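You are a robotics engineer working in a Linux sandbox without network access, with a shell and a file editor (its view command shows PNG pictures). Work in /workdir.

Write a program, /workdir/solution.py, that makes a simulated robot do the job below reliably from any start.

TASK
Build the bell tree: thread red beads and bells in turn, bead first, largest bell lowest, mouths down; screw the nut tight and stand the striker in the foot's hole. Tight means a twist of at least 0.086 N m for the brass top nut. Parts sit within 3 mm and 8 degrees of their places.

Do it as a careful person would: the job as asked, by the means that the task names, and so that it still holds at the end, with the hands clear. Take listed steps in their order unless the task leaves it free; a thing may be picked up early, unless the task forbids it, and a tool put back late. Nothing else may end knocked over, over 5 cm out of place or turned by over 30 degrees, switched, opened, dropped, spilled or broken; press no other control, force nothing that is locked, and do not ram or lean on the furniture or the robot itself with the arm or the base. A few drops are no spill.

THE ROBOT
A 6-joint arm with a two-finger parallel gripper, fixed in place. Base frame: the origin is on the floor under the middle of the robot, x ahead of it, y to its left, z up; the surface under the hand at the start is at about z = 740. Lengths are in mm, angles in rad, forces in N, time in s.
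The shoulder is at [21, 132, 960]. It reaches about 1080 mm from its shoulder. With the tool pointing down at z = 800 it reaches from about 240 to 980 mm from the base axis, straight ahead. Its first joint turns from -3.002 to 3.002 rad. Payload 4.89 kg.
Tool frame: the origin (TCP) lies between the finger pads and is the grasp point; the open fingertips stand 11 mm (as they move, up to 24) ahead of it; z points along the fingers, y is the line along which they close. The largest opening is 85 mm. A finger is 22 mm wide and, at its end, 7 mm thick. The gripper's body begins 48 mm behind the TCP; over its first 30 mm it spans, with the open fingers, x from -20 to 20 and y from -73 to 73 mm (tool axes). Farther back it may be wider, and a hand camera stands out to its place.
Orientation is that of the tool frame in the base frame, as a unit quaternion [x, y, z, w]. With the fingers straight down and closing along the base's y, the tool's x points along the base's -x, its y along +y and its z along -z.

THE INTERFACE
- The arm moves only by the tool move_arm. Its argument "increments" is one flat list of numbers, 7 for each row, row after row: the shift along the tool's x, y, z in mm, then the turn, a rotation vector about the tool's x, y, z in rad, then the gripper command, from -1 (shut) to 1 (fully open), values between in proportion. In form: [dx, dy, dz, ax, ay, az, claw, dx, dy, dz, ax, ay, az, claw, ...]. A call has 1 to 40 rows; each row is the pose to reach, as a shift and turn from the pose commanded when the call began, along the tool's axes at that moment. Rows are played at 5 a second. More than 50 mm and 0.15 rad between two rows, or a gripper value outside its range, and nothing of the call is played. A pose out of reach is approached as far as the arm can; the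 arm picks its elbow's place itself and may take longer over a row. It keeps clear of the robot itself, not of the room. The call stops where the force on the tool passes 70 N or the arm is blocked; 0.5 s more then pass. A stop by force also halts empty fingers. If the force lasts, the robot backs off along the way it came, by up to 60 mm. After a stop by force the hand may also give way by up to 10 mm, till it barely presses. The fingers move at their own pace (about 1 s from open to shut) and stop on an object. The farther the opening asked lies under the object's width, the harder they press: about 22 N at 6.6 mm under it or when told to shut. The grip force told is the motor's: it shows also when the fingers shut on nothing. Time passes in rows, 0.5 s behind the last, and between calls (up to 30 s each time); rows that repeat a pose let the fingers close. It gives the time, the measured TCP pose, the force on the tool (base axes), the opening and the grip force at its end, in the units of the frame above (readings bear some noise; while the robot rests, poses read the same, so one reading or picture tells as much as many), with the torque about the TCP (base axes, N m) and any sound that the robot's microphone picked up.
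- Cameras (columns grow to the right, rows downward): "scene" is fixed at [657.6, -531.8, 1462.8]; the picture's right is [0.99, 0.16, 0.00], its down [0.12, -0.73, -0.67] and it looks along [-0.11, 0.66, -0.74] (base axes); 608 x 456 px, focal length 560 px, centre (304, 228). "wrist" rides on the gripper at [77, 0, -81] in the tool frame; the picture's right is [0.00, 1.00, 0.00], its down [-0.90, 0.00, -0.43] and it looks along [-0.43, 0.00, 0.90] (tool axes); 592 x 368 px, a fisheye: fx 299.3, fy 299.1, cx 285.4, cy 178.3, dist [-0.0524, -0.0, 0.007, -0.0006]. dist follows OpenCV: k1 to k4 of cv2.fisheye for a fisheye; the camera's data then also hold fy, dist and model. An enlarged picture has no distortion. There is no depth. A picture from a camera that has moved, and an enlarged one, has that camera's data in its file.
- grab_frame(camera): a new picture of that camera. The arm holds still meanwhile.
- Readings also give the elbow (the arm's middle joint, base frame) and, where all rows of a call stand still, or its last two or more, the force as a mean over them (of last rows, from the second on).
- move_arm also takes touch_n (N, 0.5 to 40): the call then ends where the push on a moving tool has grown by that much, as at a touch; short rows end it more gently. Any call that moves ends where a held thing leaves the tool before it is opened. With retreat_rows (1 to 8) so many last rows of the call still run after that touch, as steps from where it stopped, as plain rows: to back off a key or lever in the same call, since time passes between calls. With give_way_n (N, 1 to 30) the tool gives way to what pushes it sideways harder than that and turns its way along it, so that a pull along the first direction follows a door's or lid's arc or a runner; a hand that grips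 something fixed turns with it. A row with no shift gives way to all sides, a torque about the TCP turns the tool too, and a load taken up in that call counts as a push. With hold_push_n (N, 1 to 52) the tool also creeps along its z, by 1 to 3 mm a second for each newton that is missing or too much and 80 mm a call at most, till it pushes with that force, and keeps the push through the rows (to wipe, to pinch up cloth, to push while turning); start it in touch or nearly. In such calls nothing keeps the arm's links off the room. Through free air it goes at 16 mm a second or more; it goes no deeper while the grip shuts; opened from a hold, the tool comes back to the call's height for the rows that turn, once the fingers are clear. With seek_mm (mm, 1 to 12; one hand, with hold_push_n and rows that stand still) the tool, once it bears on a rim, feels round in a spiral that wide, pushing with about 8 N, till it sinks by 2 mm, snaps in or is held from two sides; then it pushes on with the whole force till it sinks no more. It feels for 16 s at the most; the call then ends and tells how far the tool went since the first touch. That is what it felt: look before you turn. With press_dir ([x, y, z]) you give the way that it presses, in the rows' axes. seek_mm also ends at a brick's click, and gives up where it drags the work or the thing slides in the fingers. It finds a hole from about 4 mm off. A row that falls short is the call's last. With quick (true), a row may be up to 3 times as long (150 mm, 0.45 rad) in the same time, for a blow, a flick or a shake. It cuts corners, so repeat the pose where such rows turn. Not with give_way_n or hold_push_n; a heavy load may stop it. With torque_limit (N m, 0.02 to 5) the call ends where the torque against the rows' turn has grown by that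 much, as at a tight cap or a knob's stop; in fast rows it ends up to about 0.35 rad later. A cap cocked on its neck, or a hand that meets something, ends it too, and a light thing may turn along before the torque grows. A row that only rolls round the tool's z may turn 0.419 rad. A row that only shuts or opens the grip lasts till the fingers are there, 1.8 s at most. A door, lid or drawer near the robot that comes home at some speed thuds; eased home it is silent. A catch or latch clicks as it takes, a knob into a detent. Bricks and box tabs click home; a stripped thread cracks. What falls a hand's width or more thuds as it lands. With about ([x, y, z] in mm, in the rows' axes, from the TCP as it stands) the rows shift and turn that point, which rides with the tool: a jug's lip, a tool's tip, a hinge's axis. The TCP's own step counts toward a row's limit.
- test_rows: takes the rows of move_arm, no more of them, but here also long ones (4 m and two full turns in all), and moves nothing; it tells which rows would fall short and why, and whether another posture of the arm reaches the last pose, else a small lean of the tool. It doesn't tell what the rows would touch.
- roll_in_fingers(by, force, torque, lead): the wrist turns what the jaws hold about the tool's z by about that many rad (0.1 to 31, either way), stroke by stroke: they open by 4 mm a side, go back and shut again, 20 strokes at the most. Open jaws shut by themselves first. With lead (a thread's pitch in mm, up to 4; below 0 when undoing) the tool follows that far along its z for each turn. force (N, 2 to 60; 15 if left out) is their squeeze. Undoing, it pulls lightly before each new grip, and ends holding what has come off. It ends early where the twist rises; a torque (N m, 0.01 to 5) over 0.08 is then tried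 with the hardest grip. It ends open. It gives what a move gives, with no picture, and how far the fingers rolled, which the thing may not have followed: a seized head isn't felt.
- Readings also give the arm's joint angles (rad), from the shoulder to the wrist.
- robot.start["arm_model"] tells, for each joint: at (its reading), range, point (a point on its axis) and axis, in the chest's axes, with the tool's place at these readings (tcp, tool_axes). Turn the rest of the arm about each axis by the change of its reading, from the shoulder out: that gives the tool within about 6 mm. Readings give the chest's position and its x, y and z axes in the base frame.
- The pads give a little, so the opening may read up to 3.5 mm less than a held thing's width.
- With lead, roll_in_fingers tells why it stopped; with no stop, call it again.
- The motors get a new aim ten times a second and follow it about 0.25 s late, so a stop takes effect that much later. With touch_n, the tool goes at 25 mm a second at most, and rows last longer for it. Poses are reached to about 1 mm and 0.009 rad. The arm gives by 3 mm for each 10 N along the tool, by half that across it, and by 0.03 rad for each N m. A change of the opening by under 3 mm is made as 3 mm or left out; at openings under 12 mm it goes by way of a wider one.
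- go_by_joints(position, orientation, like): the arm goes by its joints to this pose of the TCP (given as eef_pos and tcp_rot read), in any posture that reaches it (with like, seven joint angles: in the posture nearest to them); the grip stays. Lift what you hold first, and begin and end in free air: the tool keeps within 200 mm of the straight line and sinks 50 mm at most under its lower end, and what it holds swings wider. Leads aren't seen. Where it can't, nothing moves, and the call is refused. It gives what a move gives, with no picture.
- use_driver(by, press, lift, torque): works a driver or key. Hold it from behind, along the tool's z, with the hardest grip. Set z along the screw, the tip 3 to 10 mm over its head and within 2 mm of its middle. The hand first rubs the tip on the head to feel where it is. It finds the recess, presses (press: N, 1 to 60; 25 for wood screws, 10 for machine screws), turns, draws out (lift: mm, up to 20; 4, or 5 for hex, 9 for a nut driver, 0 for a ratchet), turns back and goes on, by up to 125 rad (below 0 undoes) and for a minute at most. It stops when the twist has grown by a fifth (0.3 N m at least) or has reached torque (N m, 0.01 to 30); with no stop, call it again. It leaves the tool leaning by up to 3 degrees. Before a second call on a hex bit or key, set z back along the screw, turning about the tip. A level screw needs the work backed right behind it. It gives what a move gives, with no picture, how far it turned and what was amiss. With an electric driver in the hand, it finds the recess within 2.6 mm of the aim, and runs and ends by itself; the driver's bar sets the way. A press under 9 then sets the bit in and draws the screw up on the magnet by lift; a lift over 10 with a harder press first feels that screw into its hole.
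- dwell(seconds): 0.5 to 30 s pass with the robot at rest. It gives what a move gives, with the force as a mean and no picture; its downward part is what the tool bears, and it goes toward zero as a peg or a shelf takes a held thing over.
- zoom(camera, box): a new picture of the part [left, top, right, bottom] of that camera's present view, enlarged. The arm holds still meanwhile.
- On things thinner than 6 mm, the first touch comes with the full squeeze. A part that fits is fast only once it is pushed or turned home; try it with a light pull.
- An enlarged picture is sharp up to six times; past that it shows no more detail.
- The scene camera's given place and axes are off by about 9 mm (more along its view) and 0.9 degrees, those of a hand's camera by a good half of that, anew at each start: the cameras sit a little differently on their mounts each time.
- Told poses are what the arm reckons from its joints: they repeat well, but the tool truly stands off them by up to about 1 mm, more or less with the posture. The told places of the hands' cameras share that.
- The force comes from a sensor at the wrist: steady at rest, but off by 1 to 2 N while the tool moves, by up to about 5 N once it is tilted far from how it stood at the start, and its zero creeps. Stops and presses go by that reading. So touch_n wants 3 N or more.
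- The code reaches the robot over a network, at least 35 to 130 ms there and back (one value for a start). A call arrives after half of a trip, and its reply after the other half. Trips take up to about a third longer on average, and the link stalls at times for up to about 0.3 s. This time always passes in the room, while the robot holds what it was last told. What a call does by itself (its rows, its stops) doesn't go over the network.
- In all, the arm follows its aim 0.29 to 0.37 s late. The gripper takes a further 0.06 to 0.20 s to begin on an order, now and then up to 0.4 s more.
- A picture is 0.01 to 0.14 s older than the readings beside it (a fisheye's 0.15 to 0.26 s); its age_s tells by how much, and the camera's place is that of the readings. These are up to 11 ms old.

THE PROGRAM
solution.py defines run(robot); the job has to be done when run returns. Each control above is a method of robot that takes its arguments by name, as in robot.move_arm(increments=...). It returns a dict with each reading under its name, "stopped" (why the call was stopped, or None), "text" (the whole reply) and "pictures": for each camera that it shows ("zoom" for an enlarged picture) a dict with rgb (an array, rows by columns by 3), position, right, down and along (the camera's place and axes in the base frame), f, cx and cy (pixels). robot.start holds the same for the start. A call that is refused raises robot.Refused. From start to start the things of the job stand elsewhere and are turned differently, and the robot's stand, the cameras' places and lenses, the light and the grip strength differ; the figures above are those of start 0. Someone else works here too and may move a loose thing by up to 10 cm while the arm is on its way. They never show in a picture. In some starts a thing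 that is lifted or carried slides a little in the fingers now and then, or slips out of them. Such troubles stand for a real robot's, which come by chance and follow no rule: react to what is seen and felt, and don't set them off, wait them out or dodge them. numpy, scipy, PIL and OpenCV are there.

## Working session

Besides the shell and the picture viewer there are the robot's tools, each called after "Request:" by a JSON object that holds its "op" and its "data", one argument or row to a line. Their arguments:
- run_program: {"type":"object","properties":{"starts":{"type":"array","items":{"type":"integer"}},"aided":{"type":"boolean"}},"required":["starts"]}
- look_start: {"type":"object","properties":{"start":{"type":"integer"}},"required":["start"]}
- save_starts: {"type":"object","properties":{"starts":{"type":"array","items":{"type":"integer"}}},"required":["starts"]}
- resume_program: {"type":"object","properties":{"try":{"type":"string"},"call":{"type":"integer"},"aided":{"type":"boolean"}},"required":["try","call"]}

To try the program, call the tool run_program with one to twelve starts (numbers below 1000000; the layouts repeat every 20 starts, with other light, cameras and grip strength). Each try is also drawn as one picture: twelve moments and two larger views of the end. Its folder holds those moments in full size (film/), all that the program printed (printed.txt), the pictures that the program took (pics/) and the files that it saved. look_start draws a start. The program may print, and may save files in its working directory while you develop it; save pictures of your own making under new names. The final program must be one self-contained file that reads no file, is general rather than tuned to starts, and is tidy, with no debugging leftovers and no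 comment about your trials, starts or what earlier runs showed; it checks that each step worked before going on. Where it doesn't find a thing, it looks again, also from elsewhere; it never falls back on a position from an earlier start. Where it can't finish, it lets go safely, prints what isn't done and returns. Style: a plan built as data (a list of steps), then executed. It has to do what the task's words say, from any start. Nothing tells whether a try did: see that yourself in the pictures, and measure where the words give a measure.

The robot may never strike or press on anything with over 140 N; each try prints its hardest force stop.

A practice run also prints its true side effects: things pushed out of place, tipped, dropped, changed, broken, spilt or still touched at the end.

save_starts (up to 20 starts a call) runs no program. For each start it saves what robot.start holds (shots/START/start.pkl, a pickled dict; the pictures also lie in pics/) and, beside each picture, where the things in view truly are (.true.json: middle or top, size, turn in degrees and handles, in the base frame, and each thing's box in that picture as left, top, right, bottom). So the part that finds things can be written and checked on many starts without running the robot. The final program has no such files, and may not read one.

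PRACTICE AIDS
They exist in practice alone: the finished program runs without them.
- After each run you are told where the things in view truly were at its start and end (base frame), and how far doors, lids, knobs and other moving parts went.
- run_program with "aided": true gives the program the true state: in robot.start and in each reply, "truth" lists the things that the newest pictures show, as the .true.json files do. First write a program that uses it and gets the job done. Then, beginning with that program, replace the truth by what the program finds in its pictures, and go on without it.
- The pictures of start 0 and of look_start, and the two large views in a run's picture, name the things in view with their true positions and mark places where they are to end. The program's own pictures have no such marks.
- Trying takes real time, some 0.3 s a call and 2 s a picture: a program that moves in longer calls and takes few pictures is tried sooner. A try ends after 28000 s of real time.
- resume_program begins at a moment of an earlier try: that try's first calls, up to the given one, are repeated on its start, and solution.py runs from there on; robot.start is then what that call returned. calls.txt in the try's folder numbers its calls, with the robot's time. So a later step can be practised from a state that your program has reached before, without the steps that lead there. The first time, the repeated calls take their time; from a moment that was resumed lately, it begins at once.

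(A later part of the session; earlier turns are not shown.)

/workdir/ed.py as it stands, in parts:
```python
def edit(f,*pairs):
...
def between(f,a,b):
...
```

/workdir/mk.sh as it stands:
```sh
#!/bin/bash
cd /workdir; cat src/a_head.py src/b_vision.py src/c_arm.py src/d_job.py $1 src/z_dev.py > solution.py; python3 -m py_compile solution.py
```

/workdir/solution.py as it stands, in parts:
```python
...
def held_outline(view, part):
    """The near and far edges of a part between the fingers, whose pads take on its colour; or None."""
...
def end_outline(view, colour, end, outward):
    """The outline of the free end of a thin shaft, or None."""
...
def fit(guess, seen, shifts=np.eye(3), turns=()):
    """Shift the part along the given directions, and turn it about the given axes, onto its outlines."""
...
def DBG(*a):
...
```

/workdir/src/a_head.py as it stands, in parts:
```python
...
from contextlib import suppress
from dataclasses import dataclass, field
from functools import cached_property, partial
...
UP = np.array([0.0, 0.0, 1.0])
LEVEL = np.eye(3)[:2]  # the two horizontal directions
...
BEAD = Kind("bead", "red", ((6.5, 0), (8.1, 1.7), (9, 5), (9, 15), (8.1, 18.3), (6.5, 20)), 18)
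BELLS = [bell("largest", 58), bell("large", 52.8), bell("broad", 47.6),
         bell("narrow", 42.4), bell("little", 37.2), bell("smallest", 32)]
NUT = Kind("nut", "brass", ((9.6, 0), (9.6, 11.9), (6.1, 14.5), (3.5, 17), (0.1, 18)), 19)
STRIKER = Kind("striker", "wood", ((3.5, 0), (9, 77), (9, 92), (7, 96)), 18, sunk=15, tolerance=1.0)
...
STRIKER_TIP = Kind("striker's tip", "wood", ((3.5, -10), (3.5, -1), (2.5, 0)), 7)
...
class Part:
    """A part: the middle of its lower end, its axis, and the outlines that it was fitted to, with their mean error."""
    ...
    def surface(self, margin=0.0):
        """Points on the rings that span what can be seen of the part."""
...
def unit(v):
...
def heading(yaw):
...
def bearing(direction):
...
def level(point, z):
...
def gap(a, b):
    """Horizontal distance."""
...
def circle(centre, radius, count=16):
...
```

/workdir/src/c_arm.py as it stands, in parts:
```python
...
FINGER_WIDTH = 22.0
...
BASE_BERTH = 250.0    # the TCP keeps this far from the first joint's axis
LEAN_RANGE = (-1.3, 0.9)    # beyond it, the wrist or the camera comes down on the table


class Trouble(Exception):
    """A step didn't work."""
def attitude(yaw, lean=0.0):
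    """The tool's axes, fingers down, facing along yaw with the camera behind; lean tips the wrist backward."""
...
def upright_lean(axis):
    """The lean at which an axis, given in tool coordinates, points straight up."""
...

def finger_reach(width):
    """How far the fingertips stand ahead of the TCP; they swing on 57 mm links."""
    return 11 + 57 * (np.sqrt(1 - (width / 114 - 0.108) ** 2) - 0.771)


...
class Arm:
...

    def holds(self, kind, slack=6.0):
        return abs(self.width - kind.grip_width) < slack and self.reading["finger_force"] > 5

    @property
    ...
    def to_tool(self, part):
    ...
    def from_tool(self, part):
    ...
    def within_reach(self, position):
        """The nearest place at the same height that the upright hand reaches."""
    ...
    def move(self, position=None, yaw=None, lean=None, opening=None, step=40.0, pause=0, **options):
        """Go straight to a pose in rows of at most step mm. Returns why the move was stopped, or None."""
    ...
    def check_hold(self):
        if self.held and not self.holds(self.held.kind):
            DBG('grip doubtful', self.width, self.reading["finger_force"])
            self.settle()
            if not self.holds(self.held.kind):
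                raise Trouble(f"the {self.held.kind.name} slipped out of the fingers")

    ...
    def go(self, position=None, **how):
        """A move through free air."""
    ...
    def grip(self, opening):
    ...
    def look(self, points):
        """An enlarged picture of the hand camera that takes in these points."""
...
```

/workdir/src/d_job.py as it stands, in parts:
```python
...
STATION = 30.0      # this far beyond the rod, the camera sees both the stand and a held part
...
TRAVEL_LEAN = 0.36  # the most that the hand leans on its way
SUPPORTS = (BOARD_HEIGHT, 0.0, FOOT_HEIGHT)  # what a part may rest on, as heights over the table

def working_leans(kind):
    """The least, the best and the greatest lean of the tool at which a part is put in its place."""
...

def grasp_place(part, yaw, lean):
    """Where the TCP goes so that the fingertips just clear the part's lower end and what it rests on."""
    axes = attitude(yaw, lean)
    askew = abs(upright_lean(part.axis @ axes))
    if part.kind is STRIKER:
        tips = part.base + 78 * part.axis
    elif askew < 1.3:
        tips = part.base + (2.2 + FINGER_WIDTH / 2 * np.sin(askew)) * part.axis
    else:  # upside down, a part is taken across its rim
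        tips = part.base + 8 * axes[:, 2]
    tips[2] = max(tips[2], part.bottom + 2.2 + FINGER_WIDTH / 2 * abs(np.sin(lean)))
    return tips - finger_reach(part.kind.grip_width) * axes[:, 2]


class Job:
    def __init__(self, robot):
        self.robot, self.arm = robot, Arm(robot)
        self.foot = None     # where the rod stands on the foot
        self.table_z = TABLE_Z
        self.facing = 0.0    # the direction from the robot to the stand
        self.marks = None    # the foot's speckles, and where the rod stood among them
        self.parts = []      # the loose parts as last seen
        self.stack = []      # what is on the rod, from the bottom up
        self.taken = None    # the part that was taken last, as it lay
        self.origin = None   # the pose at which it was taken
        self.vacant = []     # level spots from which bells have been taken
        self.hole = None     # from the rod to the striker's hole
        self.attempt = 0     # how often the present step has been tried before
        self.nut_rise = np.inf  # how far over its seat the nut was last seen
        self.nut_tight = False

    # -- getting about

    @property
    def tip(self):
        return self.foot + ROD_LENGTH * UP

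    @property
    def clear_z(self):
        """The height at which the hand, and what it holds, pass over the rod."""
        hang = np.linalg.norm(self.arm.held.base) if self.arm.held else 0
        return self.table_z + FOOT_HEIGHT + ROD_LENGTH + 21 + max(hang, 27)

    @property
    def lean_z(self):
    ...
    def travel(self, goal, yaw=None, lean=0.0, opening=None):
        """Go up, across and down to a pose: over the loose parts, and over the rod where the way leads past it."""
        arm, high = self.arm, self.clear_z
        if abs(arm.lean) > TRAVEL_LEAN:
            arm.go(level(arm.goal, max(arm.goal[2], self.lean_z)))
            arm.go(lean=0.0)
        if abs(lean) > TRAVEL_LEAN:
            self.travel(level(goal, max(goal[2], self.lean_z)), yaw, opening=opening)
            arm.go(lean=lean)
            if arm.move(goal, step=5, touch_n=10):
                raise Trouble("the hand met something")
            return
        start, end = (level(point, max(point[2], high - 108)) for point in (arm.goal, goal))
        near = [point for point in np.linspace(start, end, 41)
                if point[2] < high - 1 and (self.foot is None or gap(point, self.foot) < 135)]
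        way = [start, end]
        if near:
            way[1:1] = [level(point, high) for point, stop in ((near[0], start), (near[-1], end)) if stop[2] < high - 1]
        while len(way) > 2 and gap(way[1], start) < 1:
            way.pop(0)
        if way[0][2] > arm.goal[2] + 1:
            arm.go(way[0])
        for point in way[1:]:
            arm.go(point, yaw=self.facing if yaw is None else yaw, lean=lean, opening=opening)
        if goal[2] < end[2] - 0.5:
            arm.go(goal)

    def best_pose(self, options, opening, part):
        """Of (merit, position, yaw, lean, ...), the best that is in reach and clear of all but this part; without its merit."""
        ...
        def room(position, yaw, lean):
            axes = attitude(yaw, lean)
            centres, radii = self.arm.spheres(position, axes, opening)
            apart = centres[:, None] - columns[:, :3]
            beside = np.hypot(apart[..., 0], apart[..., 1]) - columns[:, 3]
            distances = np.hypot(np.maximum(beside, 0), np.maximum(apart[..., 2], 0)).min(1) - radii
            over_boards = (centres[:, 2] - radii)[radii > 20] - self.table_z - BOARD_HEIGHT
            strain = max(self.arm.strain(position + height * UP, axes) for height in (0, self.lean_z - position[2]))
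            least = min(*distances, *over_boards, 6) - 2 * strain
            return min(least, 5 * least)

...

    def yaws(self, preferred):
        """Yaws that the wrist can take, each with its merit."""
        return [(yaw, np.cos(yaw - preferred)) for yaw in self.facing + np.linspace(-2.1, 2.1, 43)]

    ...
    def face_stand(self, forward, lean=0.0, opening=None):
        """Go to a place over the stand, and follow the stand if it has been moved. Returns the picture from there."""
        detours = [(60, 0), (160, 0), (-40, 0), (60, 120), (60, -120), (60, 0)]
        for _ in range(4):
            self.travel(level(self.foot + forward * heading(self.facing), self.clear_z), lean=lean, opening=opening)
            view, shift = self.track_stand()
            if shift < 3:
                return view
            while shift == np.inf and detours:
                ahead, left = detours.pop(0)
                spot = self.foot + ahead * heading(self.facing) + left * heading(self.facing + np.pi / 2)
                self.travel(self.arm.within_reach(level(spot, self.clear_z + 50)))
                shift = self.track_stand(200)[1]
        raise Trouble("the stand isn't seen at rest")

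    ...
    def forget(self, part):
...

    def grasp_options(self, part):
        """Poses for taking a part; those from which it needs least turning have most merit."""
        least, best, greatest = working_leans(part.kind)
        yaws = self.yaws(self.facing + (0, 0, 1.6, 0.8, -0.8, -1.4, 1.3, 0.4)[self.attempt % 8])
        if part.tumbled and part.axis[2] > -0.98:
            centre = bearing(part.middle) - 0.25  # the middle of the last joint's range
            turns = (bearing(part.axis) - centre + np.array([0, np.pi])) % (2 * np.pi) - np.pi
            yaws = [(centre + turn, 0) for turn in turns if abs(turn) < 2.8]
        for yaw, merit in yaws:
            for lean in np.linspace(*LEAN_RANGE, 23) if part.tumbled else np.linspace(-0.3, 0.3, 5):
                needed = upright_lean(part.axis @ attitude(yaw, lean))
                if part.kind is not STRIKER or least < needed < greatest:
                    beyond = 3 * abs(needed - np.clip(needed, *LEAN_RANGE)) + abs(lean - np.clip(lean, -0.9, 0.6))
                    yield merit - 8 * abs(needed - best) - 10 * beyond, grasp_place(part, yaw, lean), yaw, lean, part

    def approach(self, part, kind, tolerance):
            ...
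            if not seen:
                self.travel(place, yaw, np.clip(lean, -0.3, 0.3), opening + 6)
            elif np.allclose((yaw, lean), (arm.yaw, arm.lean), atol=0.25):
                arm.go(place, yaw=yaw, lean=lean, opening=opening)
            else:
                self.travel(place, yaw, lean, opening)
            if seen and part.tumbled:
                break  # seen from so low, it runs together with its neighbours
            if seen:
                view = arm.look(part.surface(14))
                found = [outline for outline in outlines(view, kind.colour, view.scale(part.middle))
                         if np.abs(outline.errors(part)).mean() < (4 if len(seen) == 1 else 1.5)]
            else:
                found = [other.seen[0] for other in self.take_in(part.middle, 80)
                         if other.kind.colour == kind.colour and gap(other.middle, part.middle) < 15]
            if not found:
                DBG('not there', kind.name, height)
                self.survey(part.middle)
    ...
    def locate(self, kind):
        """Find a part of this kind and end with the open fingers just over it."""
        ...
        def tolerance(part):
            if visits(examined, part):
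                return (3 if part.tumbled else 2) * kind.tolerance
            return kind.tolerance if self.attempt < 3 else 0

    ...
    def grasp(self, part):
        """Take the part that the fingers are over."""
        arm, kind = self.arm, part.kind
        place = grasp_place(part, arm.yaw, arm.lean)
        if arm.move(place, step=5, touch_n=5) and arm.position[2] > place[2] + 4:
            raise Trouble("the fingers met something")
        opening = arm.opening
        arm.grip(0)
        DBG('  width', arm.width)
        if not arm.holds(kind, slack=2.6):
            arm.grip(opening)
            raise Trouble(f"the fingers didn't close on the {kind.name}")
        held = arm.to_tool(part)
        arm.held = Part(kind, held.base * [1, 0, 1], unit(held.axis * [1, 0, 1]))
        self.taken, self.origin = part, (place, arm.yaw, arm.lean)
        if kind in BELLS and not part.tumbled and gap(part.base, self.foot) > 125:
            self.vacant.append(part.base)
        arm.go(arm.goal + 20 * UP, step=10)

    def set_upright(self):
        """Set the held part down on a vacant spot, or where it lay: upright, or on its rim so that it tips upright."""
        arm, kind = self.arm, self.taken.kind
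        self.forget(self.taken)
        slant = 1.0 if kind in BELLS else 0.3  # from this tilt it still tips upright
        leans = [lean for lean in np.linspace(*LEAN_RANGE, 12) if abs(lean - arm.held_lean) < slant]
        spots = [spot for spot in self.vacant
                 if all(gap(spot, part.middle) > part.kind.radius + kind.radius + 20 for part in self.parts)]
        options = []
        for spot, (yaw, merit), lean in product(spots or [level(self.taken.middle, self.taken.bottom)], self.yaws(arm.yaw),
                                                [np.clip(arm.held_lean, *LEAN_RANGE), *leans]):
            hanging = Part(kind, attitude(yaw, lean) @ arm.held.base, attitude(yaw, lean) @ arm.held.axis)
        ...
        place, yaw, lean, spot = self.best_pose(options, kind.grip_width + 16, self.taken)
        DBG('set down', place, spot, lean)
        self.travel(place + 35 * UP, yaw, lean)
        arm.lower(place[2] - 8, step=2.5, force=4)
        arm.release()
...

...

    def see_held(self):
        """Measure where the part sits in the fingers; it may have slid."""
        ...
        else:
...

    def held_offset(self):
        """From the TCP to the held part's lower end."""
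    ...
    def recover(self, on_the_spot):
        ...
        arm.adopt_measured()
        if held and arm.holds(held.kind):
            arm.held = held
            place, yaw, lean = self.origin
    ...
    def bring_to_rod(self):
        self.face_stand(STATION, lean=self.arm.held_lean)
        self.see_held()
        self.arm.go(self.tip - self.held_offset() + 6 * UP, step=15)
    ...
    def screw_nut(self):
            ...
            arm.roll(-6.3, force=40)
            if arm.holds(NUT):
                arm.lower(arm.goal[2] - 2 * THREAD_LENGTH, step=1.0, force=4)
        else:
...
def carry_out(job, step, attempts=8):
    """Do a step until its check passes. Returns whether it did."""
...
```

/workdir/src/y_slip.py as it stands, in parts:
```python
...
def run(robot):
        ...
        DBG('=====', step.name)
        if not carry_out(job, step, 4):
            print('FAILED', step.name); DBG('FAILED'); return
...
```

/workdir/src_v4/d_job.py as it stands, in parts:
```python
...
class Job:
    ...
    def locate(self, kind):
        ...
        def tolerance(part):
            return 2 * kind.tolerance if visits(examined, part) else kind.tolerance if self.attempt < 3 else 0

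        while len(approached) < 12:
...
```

View /workdir/m.png

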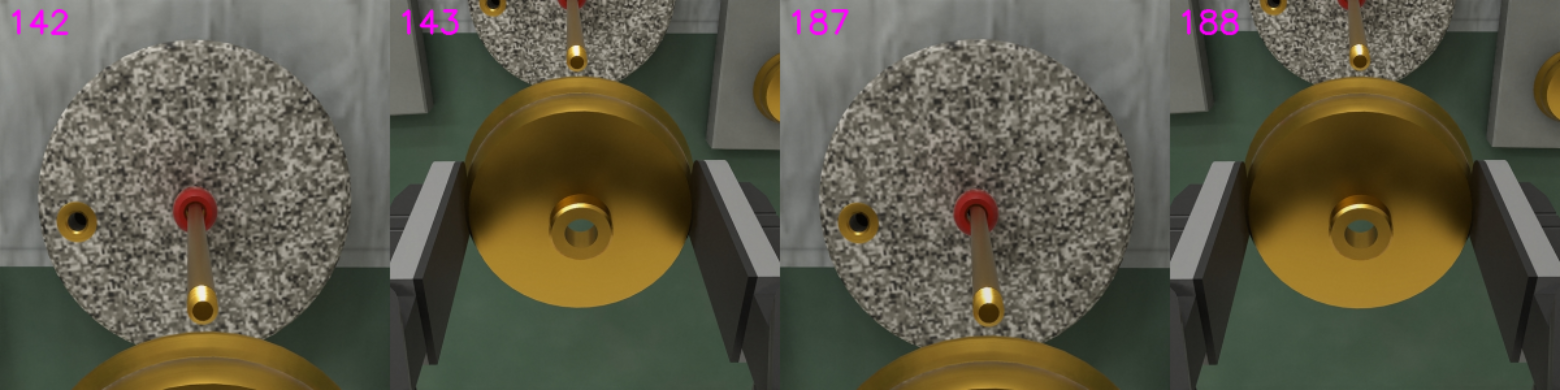

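```bash
cd /workdir && cp -r src src_v41 && cat > e12.py <<'EOF'
from ed import *
J='src/d_job.py'; A='src/c_arm.py'
edit(A,
("LEAN_RANGE = (-1.3, 0.9)    # beyond it, the wrist or the camera comes down on the table\n",
 "LEANS = np.linspace(-1.3, 0.9, 23)  # beyond these, the wrist or the camera comes down on the table\n"),
("""def finger_reach(width):""", """def is_askew(axis):
    \"\"\"Whether an axis, given in tool coordinates, is one that no lean brings upright.\"\"\"
    return abs(axis[1]) > 0.25


def finger_reach(width):"""),
("""    def holds(self, kind, slack=6.0):
        return abs(self.width - kind.grip_width) < slack and self.reading["finger_force"] > 5
""", """    @property
    def gripping(self):
        return self.width > 8 and self.reading["finger_force"] > 5
"""),
("        if self.held and not self.holds(self.held.kind):\n", "        if self.held and not self.gripping:\n"),
("            if not self.holds(self.held.kind):\n", "            if not self.gripping:\n"),
)
edit(J,
(between(J, "def grasp_place(", "class Job:"), '''def grasp_place(part, yaw, lean):
    """Where the TCP goes so that the fingertips just clear the part's lower end and what it rests on."""
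    axes = attitude(yaw, lean)
    slant = abs(upright_lean(part.axis @ axes))
    if part.kind is STRIKER:
        tips = part.base + 86 * part.axis + 8 * axes[:, 2]
    elif is_askew(part.axis @ axes):
        tips = part.middle + 8 * axes[:, 2]
    elif slant < 1.3:
        tips = part.base + (2.2 + FINGER_WIDTH / 2 * np.sin(slant)) * part.axis
    else:  # upside down, a part is taken across its rim
        tips = part.base + 8 * axes[:, 2]
    tips[2] = max(tips[2], part.bottom + 2.2 + FINGER_WIDTH / 2 * abs(np.sin(lean)))
    return tips - finger_reach(part.kind.grip_width) * axes[:, 2]


def awkwardness(part):
    """How far a pose is from one in which a part is best let go: upright, or flat for the striker."""
    tilt = np.arccos(np.clip(part.axis[2], -1, 1))
    if part.kind is STRIKER:
        return abs(tilt - np.pi / 2)
    if part.kind in BELLS and tilt > 1.1:  # too steep to tip upright: better on its crown than rolling on its rim
        return 1.1 + (np.pi - tilt) / 3
    return tilt


'''),
("""        self.vacant = []     # level""", """        self.grasps = []     # every part that has been reached for, with the hand's yaw
        self.vacant = []     # level"""),
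("""            arm.go(lean=0.0)
        if abs(lean) > TRAVEL_LEAN:
            self.travel(level(goal, max(goal[2], self.lean_z)), yaw, opening=opening)
            arm.go(lean=lean)
""", """            arm.go(arm.within_reach(arm.goal), lean=0.0)
        if abs(lean) > TRAVEL_LEAN:
            above = level(goal, max(goal[2], self.lean_z))
            self.travel(arm.within_reach(above), yaw, opening=opening)
            arm.go(above, lean=lean)
"""),
(between(J, "            least = min(*distances, *over_boards, 6)", "    def yaws(self"), '''            return min(*distances, *over_boards, AMPLE_ROOM) - 2 * strain

        best, top = None, -np.inf
        for merit, *pose in sorted(options, key=lambda option: -option[0]):
            if merit + AMPLE_ROOM <= top:
                break
            space = room(*pose[:3])
            score = merit + min(space, 5 * space)
            if space > -7 and score > top:
                best, top = pose, score
        DBG('  pose', best and (best[1] - self.facing, best[2], room(*best[:3]), top))
        if best is None:
            raise Trouble(f"there is no room for the hand at the {part.kind.name}")
        return best

'''),
("SUPPORTS = (", "AMPLE_ROOM = 6.0    # between the hand and other things\nSUPPORTS = ("),
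(between(J, "    def grasp_options(self", "            if seen:\n                view = arm.look(part.surface(14))"), '''    def square_grasps(self, part):
        """Grasps across the part's axis; those from which it needs least turning have most merit."""
        least, best, greatest = working_leans(part.kind)
        yaws = self.yaws(self.facing)
        if part.tumbled and part.axis[2] > -0.98:
            centre = bearing(part.middle) - 0.25  # the middle of the last joint's range
            turns = (bearing(part.axis) - centre + np.array([0, np.pi])) % (2 * np.pi) - np.pi
            yaws = [(centre + turn, 0) for turn in turns if abs(turn) < 2.8]
        for (yaw, merit), lean in product(yaws, LEANS):
            needed = upright_lean(part.axis @ attitude(yaw, lean))
            beyond = 3 * abs(needed - np.clip(needed, LEANS[0], LEANS[-1])) + abs(lean - np.clip(lean, -0.9, 0.6))
            yield merit + 15 * (least < needed < greatest) - 8 * abs(needed - best) - 10 * beyond, yaw, lean, part

    def askew_grasps(self, part):
        """Grasps that only serve to fetch a tumbled part out of a tight spot; they keep a little to one side of it."""
        for (yaw, merit), lean, shift in product(self.yaws(self.facing), LEANS[7::3], (-4, 4)):
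            endwise = abs(part.axis @ attitude(yaw)[:, 1])
            yield merit + 10 * endwise - 8 * abs(lean) - 90, yaw, lean, replace(part, base=part.base + shift * heading(yaw))

    def choose_grasp(self, part, opening):
        """The best grasp that hasn't been tried on this part yet: position, yaw, lean, and the part as it is aimed at."""
        grasps = [*self.square_grasps(part)]
        if part.tumbled and part.kind is not STRIKER:
            grasps += self.askew_grasps(part)
        if part.tumbled and part.kind is BEAD:  # its ends are alike
            grasps += self.square_grasps(part.reversed)
        options = []
        for merit, yaw, lean, aim in grasps:
            repeats = sum(other.kind is aim.kind and gap(other.middle, aim.middle) < 5 and abs(np.sin(yaw - tried)) < 0.5
                          for other, tried in self.grasps)
            options.append((merit - 100 * repeats, grasp_place(aim, yaw, lean), yaw, lean, aim))
        return self.best_pose(options, opening, part)

    def approach(self, part, kind, tolerance):
        """Come down on a noted part, looking at it on the way. Returns it if it is of this kind and rests there."""
        arm, seen = self.arm, []
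        opening = kind.grip_width + (20 if self.attempt < 2 else 12)
        if part.tumbled:  # it has just been examined, and from low down it would run together with its neighbours
            place, yaw, lean, part = self.choose_grasp(part, opening)
            self.travel(place + 50 * UP, yaw, lean, opening)
            return part
        for height in (115, 50, 24):
            if len(seen) < 2:
                _, yaw, lean, _ = self.choose_grasp(part, opening)
            place = grasp_place(part, yaw, lean) + height * UP
            if seen and np.allclose((yaw, lean), (arm.yaw, arm.lean), atol=0.25):
                arm.go(place, yaw=yaw, lean=lean, opening=opening)
            else:
                self.travel(place, yaw, lean, opening + 6)
'''),
("""                return (3 if part.tumbled else 2) * kind.tolerance
            return kind.tolerance if self.attempt < 3 else 0""", """                return 2 * kind.tolerance
            return 0 if part.tumbled or self.attempt >= 3 else kind.tolerance"""),
("""        place = grasp_place(part, arm.yaw, arm.lean)
        if arm.move(""", """        place = grasp_place(part, arm.yaw, arm.lean)
        self.grasps.append((part, arm.yaw))
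        if arm.move("""),
(between(J, "        if not arm.holds(kind, slack=2.6):", "        self.taken, self.origin ="), '''        held = arm.to_tool(part)
        if not arm.gripping or not (is_askew(held.axis) or abs(arm.width - kind.grip_width) < 2.6):
            arm.grip(opening)
            raise Trouble(f"the fingers didn't close on the {kind.name}")
        axis = held.axis if is_askew(held.axis) else unit(held.axis * [1, 0, 1])
        arm.held = Part(kind, held.middle * [1, 0, 1] - axis * kind.height / 2, axis)
'''),
(between(J, "    def set_upright(self):", "        DBG('set down'"), '''    def set_down(self):
        """Set the held part down on a vacant spot, or where it lay, so that it is easier to take again."""
        arm, kind = self.arm, self.taken.kind
        self.forget(self.taken)
        spots = [spot for spot in self.vacant
                 if all(gap(spot, part.middle) > part.kind.radius + kind.radius + 20 for part in self.parts)]
        spots = spots or [level(self.taken.middle, self.taken.bottom)]
        options = []
        for (yaw, merit), lean in product(self.yaws(arm.yaw), [np.clip(arm.held_lean, LEANS[0], LEANS[-1]), *LEANS[::2]]):
            hanging = Part(kind, attitude(yaw, lean) @ arm.held.base, attitude(yaw, lean) @ arm.held.axis)
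            rightward = hanging.axis @ heading(self.facing - 1.4)  # a lying part is best reached when it points this way
            merit += 3 * rightward - 12 * awkwardness(hanging) - 2 * abs(lean)
            options += [(merit, spot - level(hanging.middle, hanging.bottom), yaw, lean, spot) for spot in spots]
        place, yaw, lean, spot = self.best_pose(options, arm.width + 16, self.taken)
'''),
("""        for _ in range(4):
            self.grasp(self.locate(kind))
            if least < self.arm.held_lean < greatest:
                return
            DBG('setting upright', self.arm.held_lean)
            self.set_upright()
""", """        for _ in range(5):
            self.grasp(self.locate(kind))
            if least < self.arm.held_lean < greatest and not is_askew(self.arm.held.axis):
                return
            DBG('setting upright', self.arm.held_lean, self.arm.held.axis)
            self.set_down()
"""),
(between(J, "    def see_held(self):", "    def held_offset(self):"), '''    def fit_held(self):
        """The held part as a new picture shows it, or None."""
        arm = self.arm
        guess = arm.from_tool(arm.held)
        if guess.kind is STRIKER:
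            outline = end_outline(arm.look(circle(guess.base, 25)), "wood", guess.base, -guess.axis)
            end = outline and fit(Part(STRIKER_TIP, guess.base, -guess.axis), [outline], LEVEL)
            return end and Part(STRIKER, end.base, misfit=end.misfit)
        outline = held_outline(arm.look(guess.surface(12)), guess)
        part = outline and fit(guess, [outline])
        DBG('  held', arm.held.base, 'free', part and (arm.to_tool(part).base, part.misfit), 'flat', outline and arm.to_tool(fit(guess, [outline], LEVEL)).base)
        if part and abs(part.base[2] - guess.base[2]) < 1 + 18 / guess.kind.radius:  # no more than one picture can tell
            return fit(guess, [outline], LEVEL)
        return part

    def see_held(self):
        """Measure where the part sits in the fingers, as it may have slid; if need be, against another background."""
        arm = self.arm
        for shift in (0, 20, 20):
            if shift:
                arm.go(arm.goal + shift * heading(arm.yaw))
            part = self.fit_held()
            DBG('  held', part and (arm.to_tool(part).base, part.misfit))
            if part and part.misfit < 1.1:
                arm.held = arm.to_tool(part)
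                return
        raise Trouble(f"the {arm.held.kind.name} isn't seen upright in the fingers")

'''),
("        if held and arm.holds(held.kind):\n", "        if held and arm.gripping:\n"),
("            if arm.holds(NUT):\n", "            if arm.gripping:\n"),
("""        self.face_stand(STATION, lean=self.arm.held_lean)
""", """        lean = self.arm.held_lean
        self.face_stand(STATION + 60 * max(-lean, 0), lean=lean)
"""),
)
edit('src/a_head.py', ("import dataclass, field", "import dataclass, field, replace"))
edit('src/y_slip.py', ("carry_out(job, step, 4)", "carry_out(job, step, 6)"))
EOF
python3 e12.py && ./mk.sh src/y_slip.py && grep -n "LEAN_RANGE\|\.holds(\|set_upright\|grasp_options" solution.py; grep -h "^  held \[" runs/02[234]*/dbg.txt | grep -v free | awk '{print $NF}' | sort -n | tail -3; sed -n '/def approach/,/def locate/p' src/d_job.py
```

```text
99.45]
99.62]
99.67]
    def approach(self, part, kind, tolerance):
        """Come down on a noted part, looking at it on the way. Returns it if it is of this kind and rests there."""
        arm, seen = self.arm, []
        opening = kind.grip_width + (20 if self.attempt < 2 else 12)
        if part.tumbled:  # it has just been examined, and from low down it would run together with its neighbours
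            place, yaw, lean, part = self.choose_grasp(part, opening)
            self.travel(place + 50 * UP, yaw, lean, opening)
            return part
        for height in (115, 50, 24):
            if len(seen) < 2:
                _, yaw, lean, _ = self.choose_grasp(part, opening)
            place = grasp_place(part, yaw, lean) + height * UP
            if seen and np.allclose((yaw, lean), (arm.yaw, arm.lean), atol=0.25):
                arm.go(place, yaw=yaw, lean=lean, opening=opening)
            else:
                self.travel(place, yaw, lean, opening + 6)
            if seen:
                view = arm.look(part.surface(14))
                found = [outline for outline in outlines(view, kind.colour, view.scale(part.middle))
                         if np.abs(outline.errors(part)).mean() < (4 if len(seen) == 1 else 1.5)]
            else:
                found = [other.seen[0] for other in self.take_in(part.middle, 80)
                         if other.kind.colour == kind.colour and gap(other.middle, part.middle) < 15]
            if not found:
                DBG('not there', kind.name, height)
                self.survey(part.middle)
                return None
            seen.append(found[0])
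            part = self.identify(part, seen)
            self.note(part)
            DBG('  look', part.kind.name, part.base, part.misfit)
            if len(seen) > 1 and (part.kind is not kind or part.misfit > tolerance):
                DBG('not it', part.kind.name, part.base, part.misfit)
                return None
        return part

    def identify(self, rough, seen):
        """The part that fits these outlines best; in two of them it may prove another size, or stand higher or lower."""
        if rough.kind is STRIKER or len(seen) == 1:
            return fit(rough, seen[-2:], LEVEL)
        heights = SUPPORTS if gap(rough.base, self.foot) < FOOT_RADIUS else SUPPORTS[:2]
        fits = [fit(standing(kind, rough.base, self.table_z + height), seen, LEVEL)
                for kind in KINDS if kind.colour == rough.kind.colour for height in heights]
        return min(fits, key=lambda part: part.misfit)

    def locate(self, kind):
```

```bash
cd /workdir && cat mk.sh && wc -l src/*
```

```text
#!/bin/bash
cd /workdir; cat src/a_head.py src/b_vision.py src/c_arm.py src/d_job.py $1 src/z_dev.py > solution.py; python3 -m py_compile solution.py
  129 src/a_head.py
  294 src/b_vision.py
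  220 src/c_arm.py
  730 src/d_job.py
   13 src/y_cam.py
   76 src/y_scen.py
   34 src/y_slip.py
   42 src/z_dev.py
 1538 total
```

```bash
cd /workdir && cat src/a_head.py src/b_vision.py
```

```text
"""Build the bell tree: thread beads and bells, screw on the nut, stand the striker in the foot.

Lengths are in mm, angles in rad, forces in N; places are in the robot's base frame.
"""
from contextlib import suppress
from dataclasses import dataclass, field, replace
from functools import cached_property, partial
from itertools import product

import cv2
import numpy as np
from scipy.optimize import least_squares
from scipy.spatial.transform import Rotation

UP = np.array([0.0, 0.0, 1.0])
LEVEL = np.eye(3)[:2]  # the two horizontal directions
DIRECTIONS = np.array([(np.cos(a), np.sin(a)) for a in np.linspace(0, 2 * np.pi, 48, endpoint=False)])

# ---------------------------------------------------------------- the kit

TABLE_Z = 740.0     # a first guess; the height is measured at the stand
BOARD_HEIGHT = 18.0
FOOT_RADIUS, FOOT_HEIGHT = 66.0, 26.0
ROD_RADIUS, ROD_LENGTH = 3.0, 171.0
THREAD_LENGTH, THREAD_PITCH = 10.0, 1.0
STACK_PITCH = 26.8  # what a bead and a bell add to the stack
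HOLE_OFFSET, HOLE_DEPTH = 50.0, 20.0  # the striker's hole in the foot
NUT_TORQUE = 0.13  # N m; half as much again as counts as tight


@dataclass(frozen=True)
class Kind:
    """A turned part. Its profile lists (radius, height) from its lower end up."""
    name: str
    colour: str
    profile: tuple
    grip_width: float
    sunk: float = 0.0        # how deep it stands in its board
    tolerance: float = 0.42  # the mean error of a fit that leaves no doubt

    @property
    def radius(self):
        return max(r for r, _ in self.profile)

    @property
    def height(self):
        return max(z for _, z in self.profile)


def bell(name, diameter):
    r = diameter / 2
    profile = ((r + 0.4, 0), (r - 2.6, 11.7), (1.08 * r - 5.3, 13.3), (7.4, 19.3), (6, 20))
    return Kind(name + " bell", "brass", profile, diameter - 1.7)


BEAD = Kind("bead", "red", ((6.5, 0), (8.1, 1.7), (9, 5), (9, 15), (8.1, 18.3), (6.5, 20)), 18)
BELLS = [bell("largest", 58), bell("large", 52.8), bell("broad", 47.6),
         bell("narrow", 42.4), bell("little", 37.2), bell("smallest", 32)]
NUT = Kind("nut", "brass", ((9.6, 0), (9.6, 11.9), (6.1, 14.5), (3.5, 17), (0.1, 18)), 19)
STRIKER = Kind("striker", "wood", ((3.5, 0), (9, 77), (9, 92), (7, 96)), 18, sunk=15, tolerance=1.0)
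ROD_TIP = Kind("rod tip", "brass", ((3, -10), (3, -1.1), (1.9, 0)), 6)
STRIKER_TIP = Kind("striker's tip", "wood", ((3.5, -10), (3.5, -1), (2.5, 0)), 7)
STRIKER_HEAD = Kind("striker's head", "wood", ((9, -19), (9, -4), (7, 0)), 18)
HOLE_RING = Kind("hole", "brass", ((8.2, 0), (8.2, 0.3)), 16)
KINDS = [BEAD, *BELLS, NUT, STRIKER]


@dataclass(eq=False)
class Part:
    """A part: the middle of its lower end, its axis, and the outlines that it was fitted to, with their mean error."""
    kind: Kind
    base: np.ndarray
    axis: np.ndarray = field(default_factory=UP.copy)
    seen: tuple = ()
    misfit: float = 0.0

    @property
    def middle(self):
        return self.base + self.axis * self.kind.height / 2

    @property
    def tumbled(self):
        return self.axis[2] < 0.99

    @property
    def reversed(self):
        return Part(self.kind, self.base + self.axis * self.kind.height, -self.axis, self.seen, self.misfit)

    @property
    def bottom(self):
        return self.surface()[:, 2].min()

    def surface(self, margin=0.0):
        """Points on the rings that span what can be seen of the part."""
        side = unit(np.cross(self.axis, [1, 0, 0] if abs(self.axis[0]) < 0.9 else [0, 1, 0]))
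        ring = DIRECTIONS @ [side, np.cross(self.axis, side)]
        hidden = 0 if self.tumbled else self.kind.sunk
        return np.vstack([self.base + max(z, hidden) * self.axis + (r + margin) * ring for r, z in self.kind.profile])


def standing(kind, place, z):
    """A part that stands upright on a surface at the height z."""
    return Part(kind, level(place, z - kind.sunk))


def unit(v):
    return np.asarray(v, float) / np.linalg.norm(v)


def heading(yaw):
    return np.array([np.cos(yaw), np.sin(yaw), 0.0])


def bearing(direction):
    return float(np.arctan2(direction[1], direction[0]))


def level(point, z):
    return np.array([point[0], point[1], z], float)


def gap(a, b):
    """Horizontal distance."""
    return float(np.hypot(a[0] - b[0], a[1] - b[1]))


def circle(centre, radius, count=16):
    return np.array([centre + radius * heading(a) for a in np.linspace(0, 2 * np.pi, count, endpoint=False)])


# ---------------------------------------------------------------- pictures

COLOURS = {"red": (-25, 12, 0.36), "wood": (10, 31, 0.2), "brass": (30, 62, 0.42)}  # hue from, to; least saturation


def white_balance(rgb):
    """Channel gains that turn the picture's bright, nearly grey surfaces grey."""
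    pixels = cv2.GaussianBlur(rgb, (0, 0), 1.5)[::2, ::2].reshape(-1, 3) + 1.0
    pixels = pixels[(pixels.max(1) < 245) & (pixels.mean(1) >= np.median(pixels.mean(1)))]
    tints = np.log(pixels[:, [0, 2]] / pixels[:, [1]])
    tints = tints[(tints.sum(1) > -0.33) & (np.abs(tints).max(1) < 0.4)]
    if len(tints) < 100:
        return np.ones(3)
    tint = np.median(tints, 0)
    for reach in (0.15, 0.1, 0.1):
        near = tints[np.linalg.norm(tints - tint, axis=1) < reach]
        tint = np.median(near, 0) if len(near) else tint
    return np.exp([-tint[0], 0, -tint[1]])


class View:
    """A picture with its camera. The mount error is a shift and a turn along the camera's axes."""

    def __init__(self, picture, gains=(1, 1, 1), mount_error=np.zeros(6)):
        self.picture, self.gains = picture, gains
        axes = np.column_stack([picture["right"], picture["down"], picture["along"]])
        self.origin = picture["position"] + axes @ mount_error[:3]
        self.axes = axes @ Rotation.from_rotvec(mount_error[3:]).as_matrix()
        self.focal = picture["f"]
        self.centre = np.array([picture["cx"], picture["cy"]])
        self.size = np.array(picture["rgb"].shape[1::-1])

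    @cached_property
    def hsv(self):
        smooth = cv2.GaussianBlur(self.picture["rgb"].astype(np.float32), (0, 0), 0.8)
        return cv2.cvtColor(smooth * np.float32(self.gains) / 255, cv2.COLOR_RGB2HSV)

    def pixel(self, points):
        local = (np.asarray(points, float) - self.origin) @ self.axes
        if self.picture.get("model") == "fisheye":
            off = np.linalg.norm(local[..., :2], axis=-1, keepdims=True) + 1e-9
            angle = np.arctan2(off, local[..., 2:])
            bent = angle * np.polyval([*self.picture["dist"][::-1], 1], angle ** 2)
            return self.centre + self.focal * local[..., :2] * bent / off
        return self.centre + self.focal * local[..., :2] / np.maximum(local[..., 2:], 1e-6)

    def point(self, pixels, z):
        """Where the rays of pixels in an undistorted picture meet the height z."""
        slope = (np.asarray(pixels, float) - self.centre) / self.focal
        ray = np.concatenate([slope, np.ones_like(slope[..., :1])], -1) @ self.axes.T
        return self.origin + ray * (z - self.origin[2]) / np.minimum(ray[..., 2:], -1e-6)

    def scale(self, point):
        """Pixels per mm at a point."""
        return self.focal / max((point - self.origin) @ self.axes[:, 2], 1.0)

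    def shows(self, points):
        pixels = self.pixel(points)
        return bool(np.all((pixels > 0) & (pixels < self.size - 1)))

    def sample(self, image, points):
        """The image's values at a two-dimensional array of points."""
        return cv2.remap(image, self.pixel(points).astype(np.float32), None, cv2.INTER_LINEAR)

    def mask(self, colour):
        low, high, saturation = COLOURS[colour]
        hue = (self.hsv[..., 0] + 180) % 360 - 180
        return ((hue > low) & (hue < high) & (self.hsv[..., 1] > saturation) & (self.hsv[..., 2] > 0.05)).astype(np.uint8)


class Outline:
    """How far a blob reaches in each direction of its picture, leaving out sides that are cut off."""

    def __init__(self, view, blob, cut):
        self.view = view
        contours = cv2.findContours(blob.astype(np.uint8), cv2.RETR_EXTERNAL, cv2.CHAIN_APPROX_NONE)[0]
        edge = max(contours, key=len)[:, 0]
        self.middle = cv2.minEnclosingCircle(edge)[0]
        reach = edge @ DIRECTIONS.T
        at_cut = cut[edge[:, 1], edge[:, 0]] | np.any((edge < 2) | (edge > view.size - 3), axis=1)
        free = ~at_cut[reach.argmax(0)]
        self.directions, self.reach = DIRECTIONS[free], reach.max(0)[free] + 0.5

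    def facing(self, direction, cosine, least):
        """Keep the side that faces a direction of the picture. None if fewer than least directions are left."""
        keep = self.directions @ direction > cosine
        self.directions, self.reach = self.directions[keep], self.reach[keep]
        return self if keep.sum() >= least else None

    def errors(self, part):
        """By how many mm the part would reach beyond the blob."""
        reach = (self.view.pixel(part.surface()) @ self.directions.T).max(0)
        return (reach - self.reach) / self.view.scale(part.middle)


def disc(radius):
    return cv2.getStructuringElement(cv2.MORPH_ELLIPSE, (2 * max(int(radius), 1) + 1,) * 2)


def grown(mask, radius):
    return cv2.dilate(mask.astype(np.uint8), disc(radius)) > 0


def filled(mask, scale):
    """The mask without specks, and with its bores and highlights filled in."""
    mask = cv2.morphologyEx(mask, cv2.MORPH_OPEN, disc(0.3 * scale))
    mask = cv2.morphologyEx(mask, cv2.MORPH_CLOSE, disc(0.8 * scale))
    contours = cv2.findContours(mask, cv2.RETR_EXTERNAL, cv2.CHAIN_APPROX_SIMPLE)[0]
    return cv2.drawContours(np.zeros_like(mask), contours, -1, 1, cv2.FILLED)


def with_glints(view, mask):
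    """The mask with the white glints that bite into its blobs."""
    hulls = np.zeros_like(mask)
    for contour in cv2.findContours(mask, cv2.RETR_EXTERNAL, cv2.CHAIN_APPROX_SIMPLE)[0]:
        cv2.fillConvexPoly(hulls, cv2.convexHull(contour), 1)
    return mask | (hulls & (view.hsv[..., 2] > max(0.88 * view.hsv[..., 2].max(), 0.75)))


def outlines(view, colour, scale, least_radius=5.5):
    """The outlines of the round blobs of a colour; blobs that run together are split."""
    mask = filled(view.mask(colour), scale)
    mask = filled(with_glints(view, mask), scale) if colour == "brass" else mask
    labels = cv2.connectedComponents(mask)[1]
    depth = cv2.distanceTransform(mask, cv2.DIST_L2, 5)
    rows, columns = np.indices(mask.shape)
    cores = []
    while depth.max() > least_radius * scale and len(cores) < 40:
        row, column = np.unravel_index(depth.argmax(), depth.shape)
        beyond = np.hypot(rows - row, columns - column) - depth[row, column]
        cores.append((labels[row, column], beyond, depth[row, column]))
        depth[(beyond < 0.6 * depth + 1) & (labels == labels[row, column])] = 0
    found = []
    for label, beyond, radius in cores:
        whole = labels == label
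        blob = whole.copy() if colour == "wood" else whole & (beyond < 1.1 * radius)
        for other_label, other, _ in cores:
            if other_label == label and other is not beyond:
                blob &= beyond < other
        found.append(Outline(view, blob, grown(whole & ~blob, 2)))
    return [outline for outline in found if len(outline.reach) >= 20]


def blob_at(mask, view, part):
    """The blob of the mask that covers the part's place best, or None."""
    labels = cv2.connectedComponents(mask)[1]
    place = cv2.fillConvexPoly(np.zeros_like(mask), cv2.convexHull(view.pixel(part.surface()).astype(np.int32)), 1)
    covered = labels[(place > 0) & (labels > 0)]
    return labels == np.bincount(covered).argmax() if len(covered) > 0.15 * place.sum() else None


def offsets(view, point, direction):
    """How many mm each pixel lies from a point: across a direction, and along it. Also that direction in the picture."""
    along = unit(view.pixel(point + direction) - view.pixel(point))
    offset = (np.dstack(np.indices(view.size[::-1])[::-1]) - view.pixel(point)) / view.scale(point)
    return np.abs(offset @ [along[1], -along[0]]), offset @ along, along


def held_outline(view, part):
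    """The near and far edges of a part between the fingers, whose pads take on its colour; or None."""
    scale = view.scale(part.middle)
    lane = offsets(view, part.middle, view.axes[:, 1])[0] < 0.62 * part.kind.radius
    blob = blob_at(filled(view.mask(part.kind.colour) * lane, scale), view, part)
    if blob is None:
        return None
    outline = Outline(view, blob, grown(~lane, 0.1 * part.kind.radius * scale))
    return outline if len(outline.reach) >= 6 else None


def top_outline(view, part):
    """The upper edge of a part that stands on the stand, without the rod; or None."""
    scale = view.scale(part.middle)
    across, along, upward = offsets(view, part.middle, UP)
    lane = (across < part.kind.radius + 6) & (along < part.kind.radius + part.kind.height)
    mask = filled(view.mask(part.kind.colour) * lane, scale)
    if part.kind.colour == "brass":
        mask = cv2.morphologyEx(mask, cv2.MORPH_OPEN, disc((ROD_RADIUS + 1) * scale))
    blob = blob_at(mask, view, part)
    return None if blob is None else Outline(view, blob, grown(~lane, 2)).facing(upward, 0.7, least=5)


def end_outline(view, colour, end, outward):
    """The outline of the free end of a thin shaft, or None."""
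    labels = cv2.connectedComponents(filled(view.mask(colour), view.scale(end)))[1]
    across, along, ahead = offsets(view, end, outward)
    lane = (across < 10) & (np.abs(along) < 14)
    shaft = labels[lane & (along < -8) & (labels > 0)]
    if not len(shaft):
        return None
    whole = labels == np.bincount(shaft).argmax()
    blob = whole & lane & (along > along[whole & lane].max() - 6)
    return Outline(view, blob, grown(whole & ~lane, 2)).facing(ahead, -0.01, least=20)


def fit(guess, seen, shifts=np.eye(3), turns=()):
    """Shift the part along the given directions, and turn it about the given axes, onto its outlines."""
    shifts, turns = np.reshape(shifts, (-1, 3)), np.reshape(turns, (-1, 3))

    def posed(x):
        axis = Rotation.from_rotvec(x[len(shifts):] @ turns / 10).apply(guess.axis)
        return Part(guess.kind, guess.middle + x[:len(shifts)] @ shifts - axis * guess.kind.height / 2, axis)

    def errors(x):
        part = posed(x)
        return np.concatenate([outline.errors(part) for outline in seen])

    x = least_squares(errors, np.zeros(len(shifts) + len(turns)), method="lm", max_nfev=60).x
    result = least_squares(errors, x, loss="cauchy", f_scale=0.4, max_nfev=20)
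    part = posed(result.x)
    part.seen, part.misfit = tuple(seen), float(np.abs(result.fun).mean())
    return part


def fit_any_pose(kind, middle, seen):
    """The pose, however tumbled, in which a part fits these outlines best; the worst of them is left out."""
    fits = []
    for tilt, count in ((0, 1), (0.6, 5), (1.57, 6), (2.6, 4)):
        for axis in circle(np.cos(tilt) * UP, np.sin(tilt), count):
            across = np.linalg.svd([axis])[2][1:]
            fits.append((fit(Part(kind, middle - axis * kind.height / 2, axis), seen, turns=across), across))
    best, across = min(fits, key=lambda pair: pair[0].misfit)
    return fit(best, sorted(seen, key=lambda outline: np.abs(outline.errors(best)).mean())[:-1], turns=across)


def find_rod(view, foot_z, around, reach):
    """The place, ahead of the robot and in its reach, where a thin upright brass line stands on speckled stone; or None."""
    steps = np.arange(-reach, reach, 2.5)
    places = np.dstack([*np.meshgrid(around[0] + steps, around[1] + steps), np.full((len(steps),) * 2, foot_z)])
    brass = cv2.GaussianBlur(view.mask("brass").astype(np.float32), (0, 0), 0.8)
    aside = np.cross(places - view.origin, UP)
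    aside *= 11 / (np.linalg.norm(aside, axis=2, keepdims=True) + 1e-6)
    score = 0
    heights = np.linspace(3, ROD_LENGTH - 3, 24)
    for height in heights:
        line = places + height * UP
        flanks = (view.sample(brass, line + aside) + view.sample(brass, line - aside)) / 2
        score = score + (view.sample(brass, line) - flanks) / len(heights)
    grey = cv2.cvtColor(view.picture["rgb"], cv2.COLOR_RGB2GRAY).astype(np.float32) + 5
    speckle = cv2.blur(np.abs(grey / cv2.GaussianBlur(grey, (0, 0), 2) - 1), (3, 3))
    speckled = (view.sample(speckle, places) > 0.04).astype(np.float32)
    kernel = disc(FOOT_RADIUS / 2.5).astype(np.float32)
    score *= cv2.filter2D(speckled, -1, kernel / kernel.sum())
    score *= (places[..., 0] > 100) & (np.abs(np.hypot(places[..., 0], places[..., 1]) - 650) < 330)
    best = np.unravel_index(score.argmax(), score.shape)
    return places[best] if score[best] > 0.15 else None


def speckles(view, foot, reach, resolution=2.5):
    """Places and descriptors of the speckles in the plane of the foot's top."""
    steps = np.arange(-reach - 10, reach + 10, 1 / resolution)
    x, y = np.meshgrid(steps, steps)
    grey = cv2.cvtColor(view.picture["rgb"], cv2.COLOR_RGB2GRAY)
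    plan = cv2.normalize(view.sample(grey, foot + np.dstack([x, y, 0 * x])), None, 0, 255, cv2.NORM_MINMAX)
    points, descriptors = cv2.SIFT_create(1500).detectAndCompute(plan, (np.hypot(x, y) < reach).astype(np.uint8))
    places = [[*((np.array(point.pt) - 0.25) / resolution + steps[0]), 0] for point in points]
    return foot + np.reshape(places, (-1, 3)), descriptors


def match_speckles(first, second):
    """The places of the speckles that both sets have in common, or None."""
    if min(len(first[0]), len(second[0])) < 30:
        return None
    pairs = [(a.queryIdx, a.trainIdx) for a, b in cv2.BFMatcher().knnMatch(first[1], second[1], k=2)
             if a.distance < 0.8 * b.distance]
    if len(pairs) < 30:
        return None
    a, b = first[0][[i for i, _ in pairs]], second[0][[j for _, j in pairs]]
    agree = cv2.estimateAffine2D(a[:, :2].copy(), b[:, :2].copy(), ransacReprojThreshold=0.6)[1][:, 0] > 0
    return (a[agree], b[agree]) if agree.sum() >= 30 else None


def calibrate(pictures, gains, foot):
    """The hand camera's mount error and the foot's height, from several pictures of the stand.

    Also gives the largest disagreement between the pictures in mm; None if the stand isn't seen.
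    """
    views = [View(picture, gains) for picture in pictures]
    marks = [speckles(view, foot, FOOT_RADIUS - 5) for view in views]
    matches = [match_speckles(marks[0], other) for other in marks[1:]]
    if any(match is None for match in matches):
        return None
    pixels = [(views[0].pixel(a[::len(a) // 30]), view.pixel(b[::len(b) // 30]))
              for view, (a, b) in zip(views[1:], matches)]

    def errors(x):
        fixed = [View(picture, gains, x[:6]) for picture in pictures]
        apart = [(fixed[0].point(a, x[6]) - view.point(b, x[6]))[:, :2] for view, (a, b) in zip(fixed[1:], pixels)]
        shifts = np.array([np.zeros(2)] + [d.mean(0) for d in apart])
        return np.concatenate([(shifts - shifts.mean(0)).ravel(), *[(d - d.mean(0)).ravel() * 0.4 for d in apart], x[:3] / 50])

    x = least_squares(errors, [0, 0, 0, 0, 0, 0, foot[2]], x_scale=[1, 1, 1, 0.01, 0.01, 0.01, 1]).x
    return x[:6], x[6], float(np.abs(errors(x)[:2 * len(views)]).max())
```

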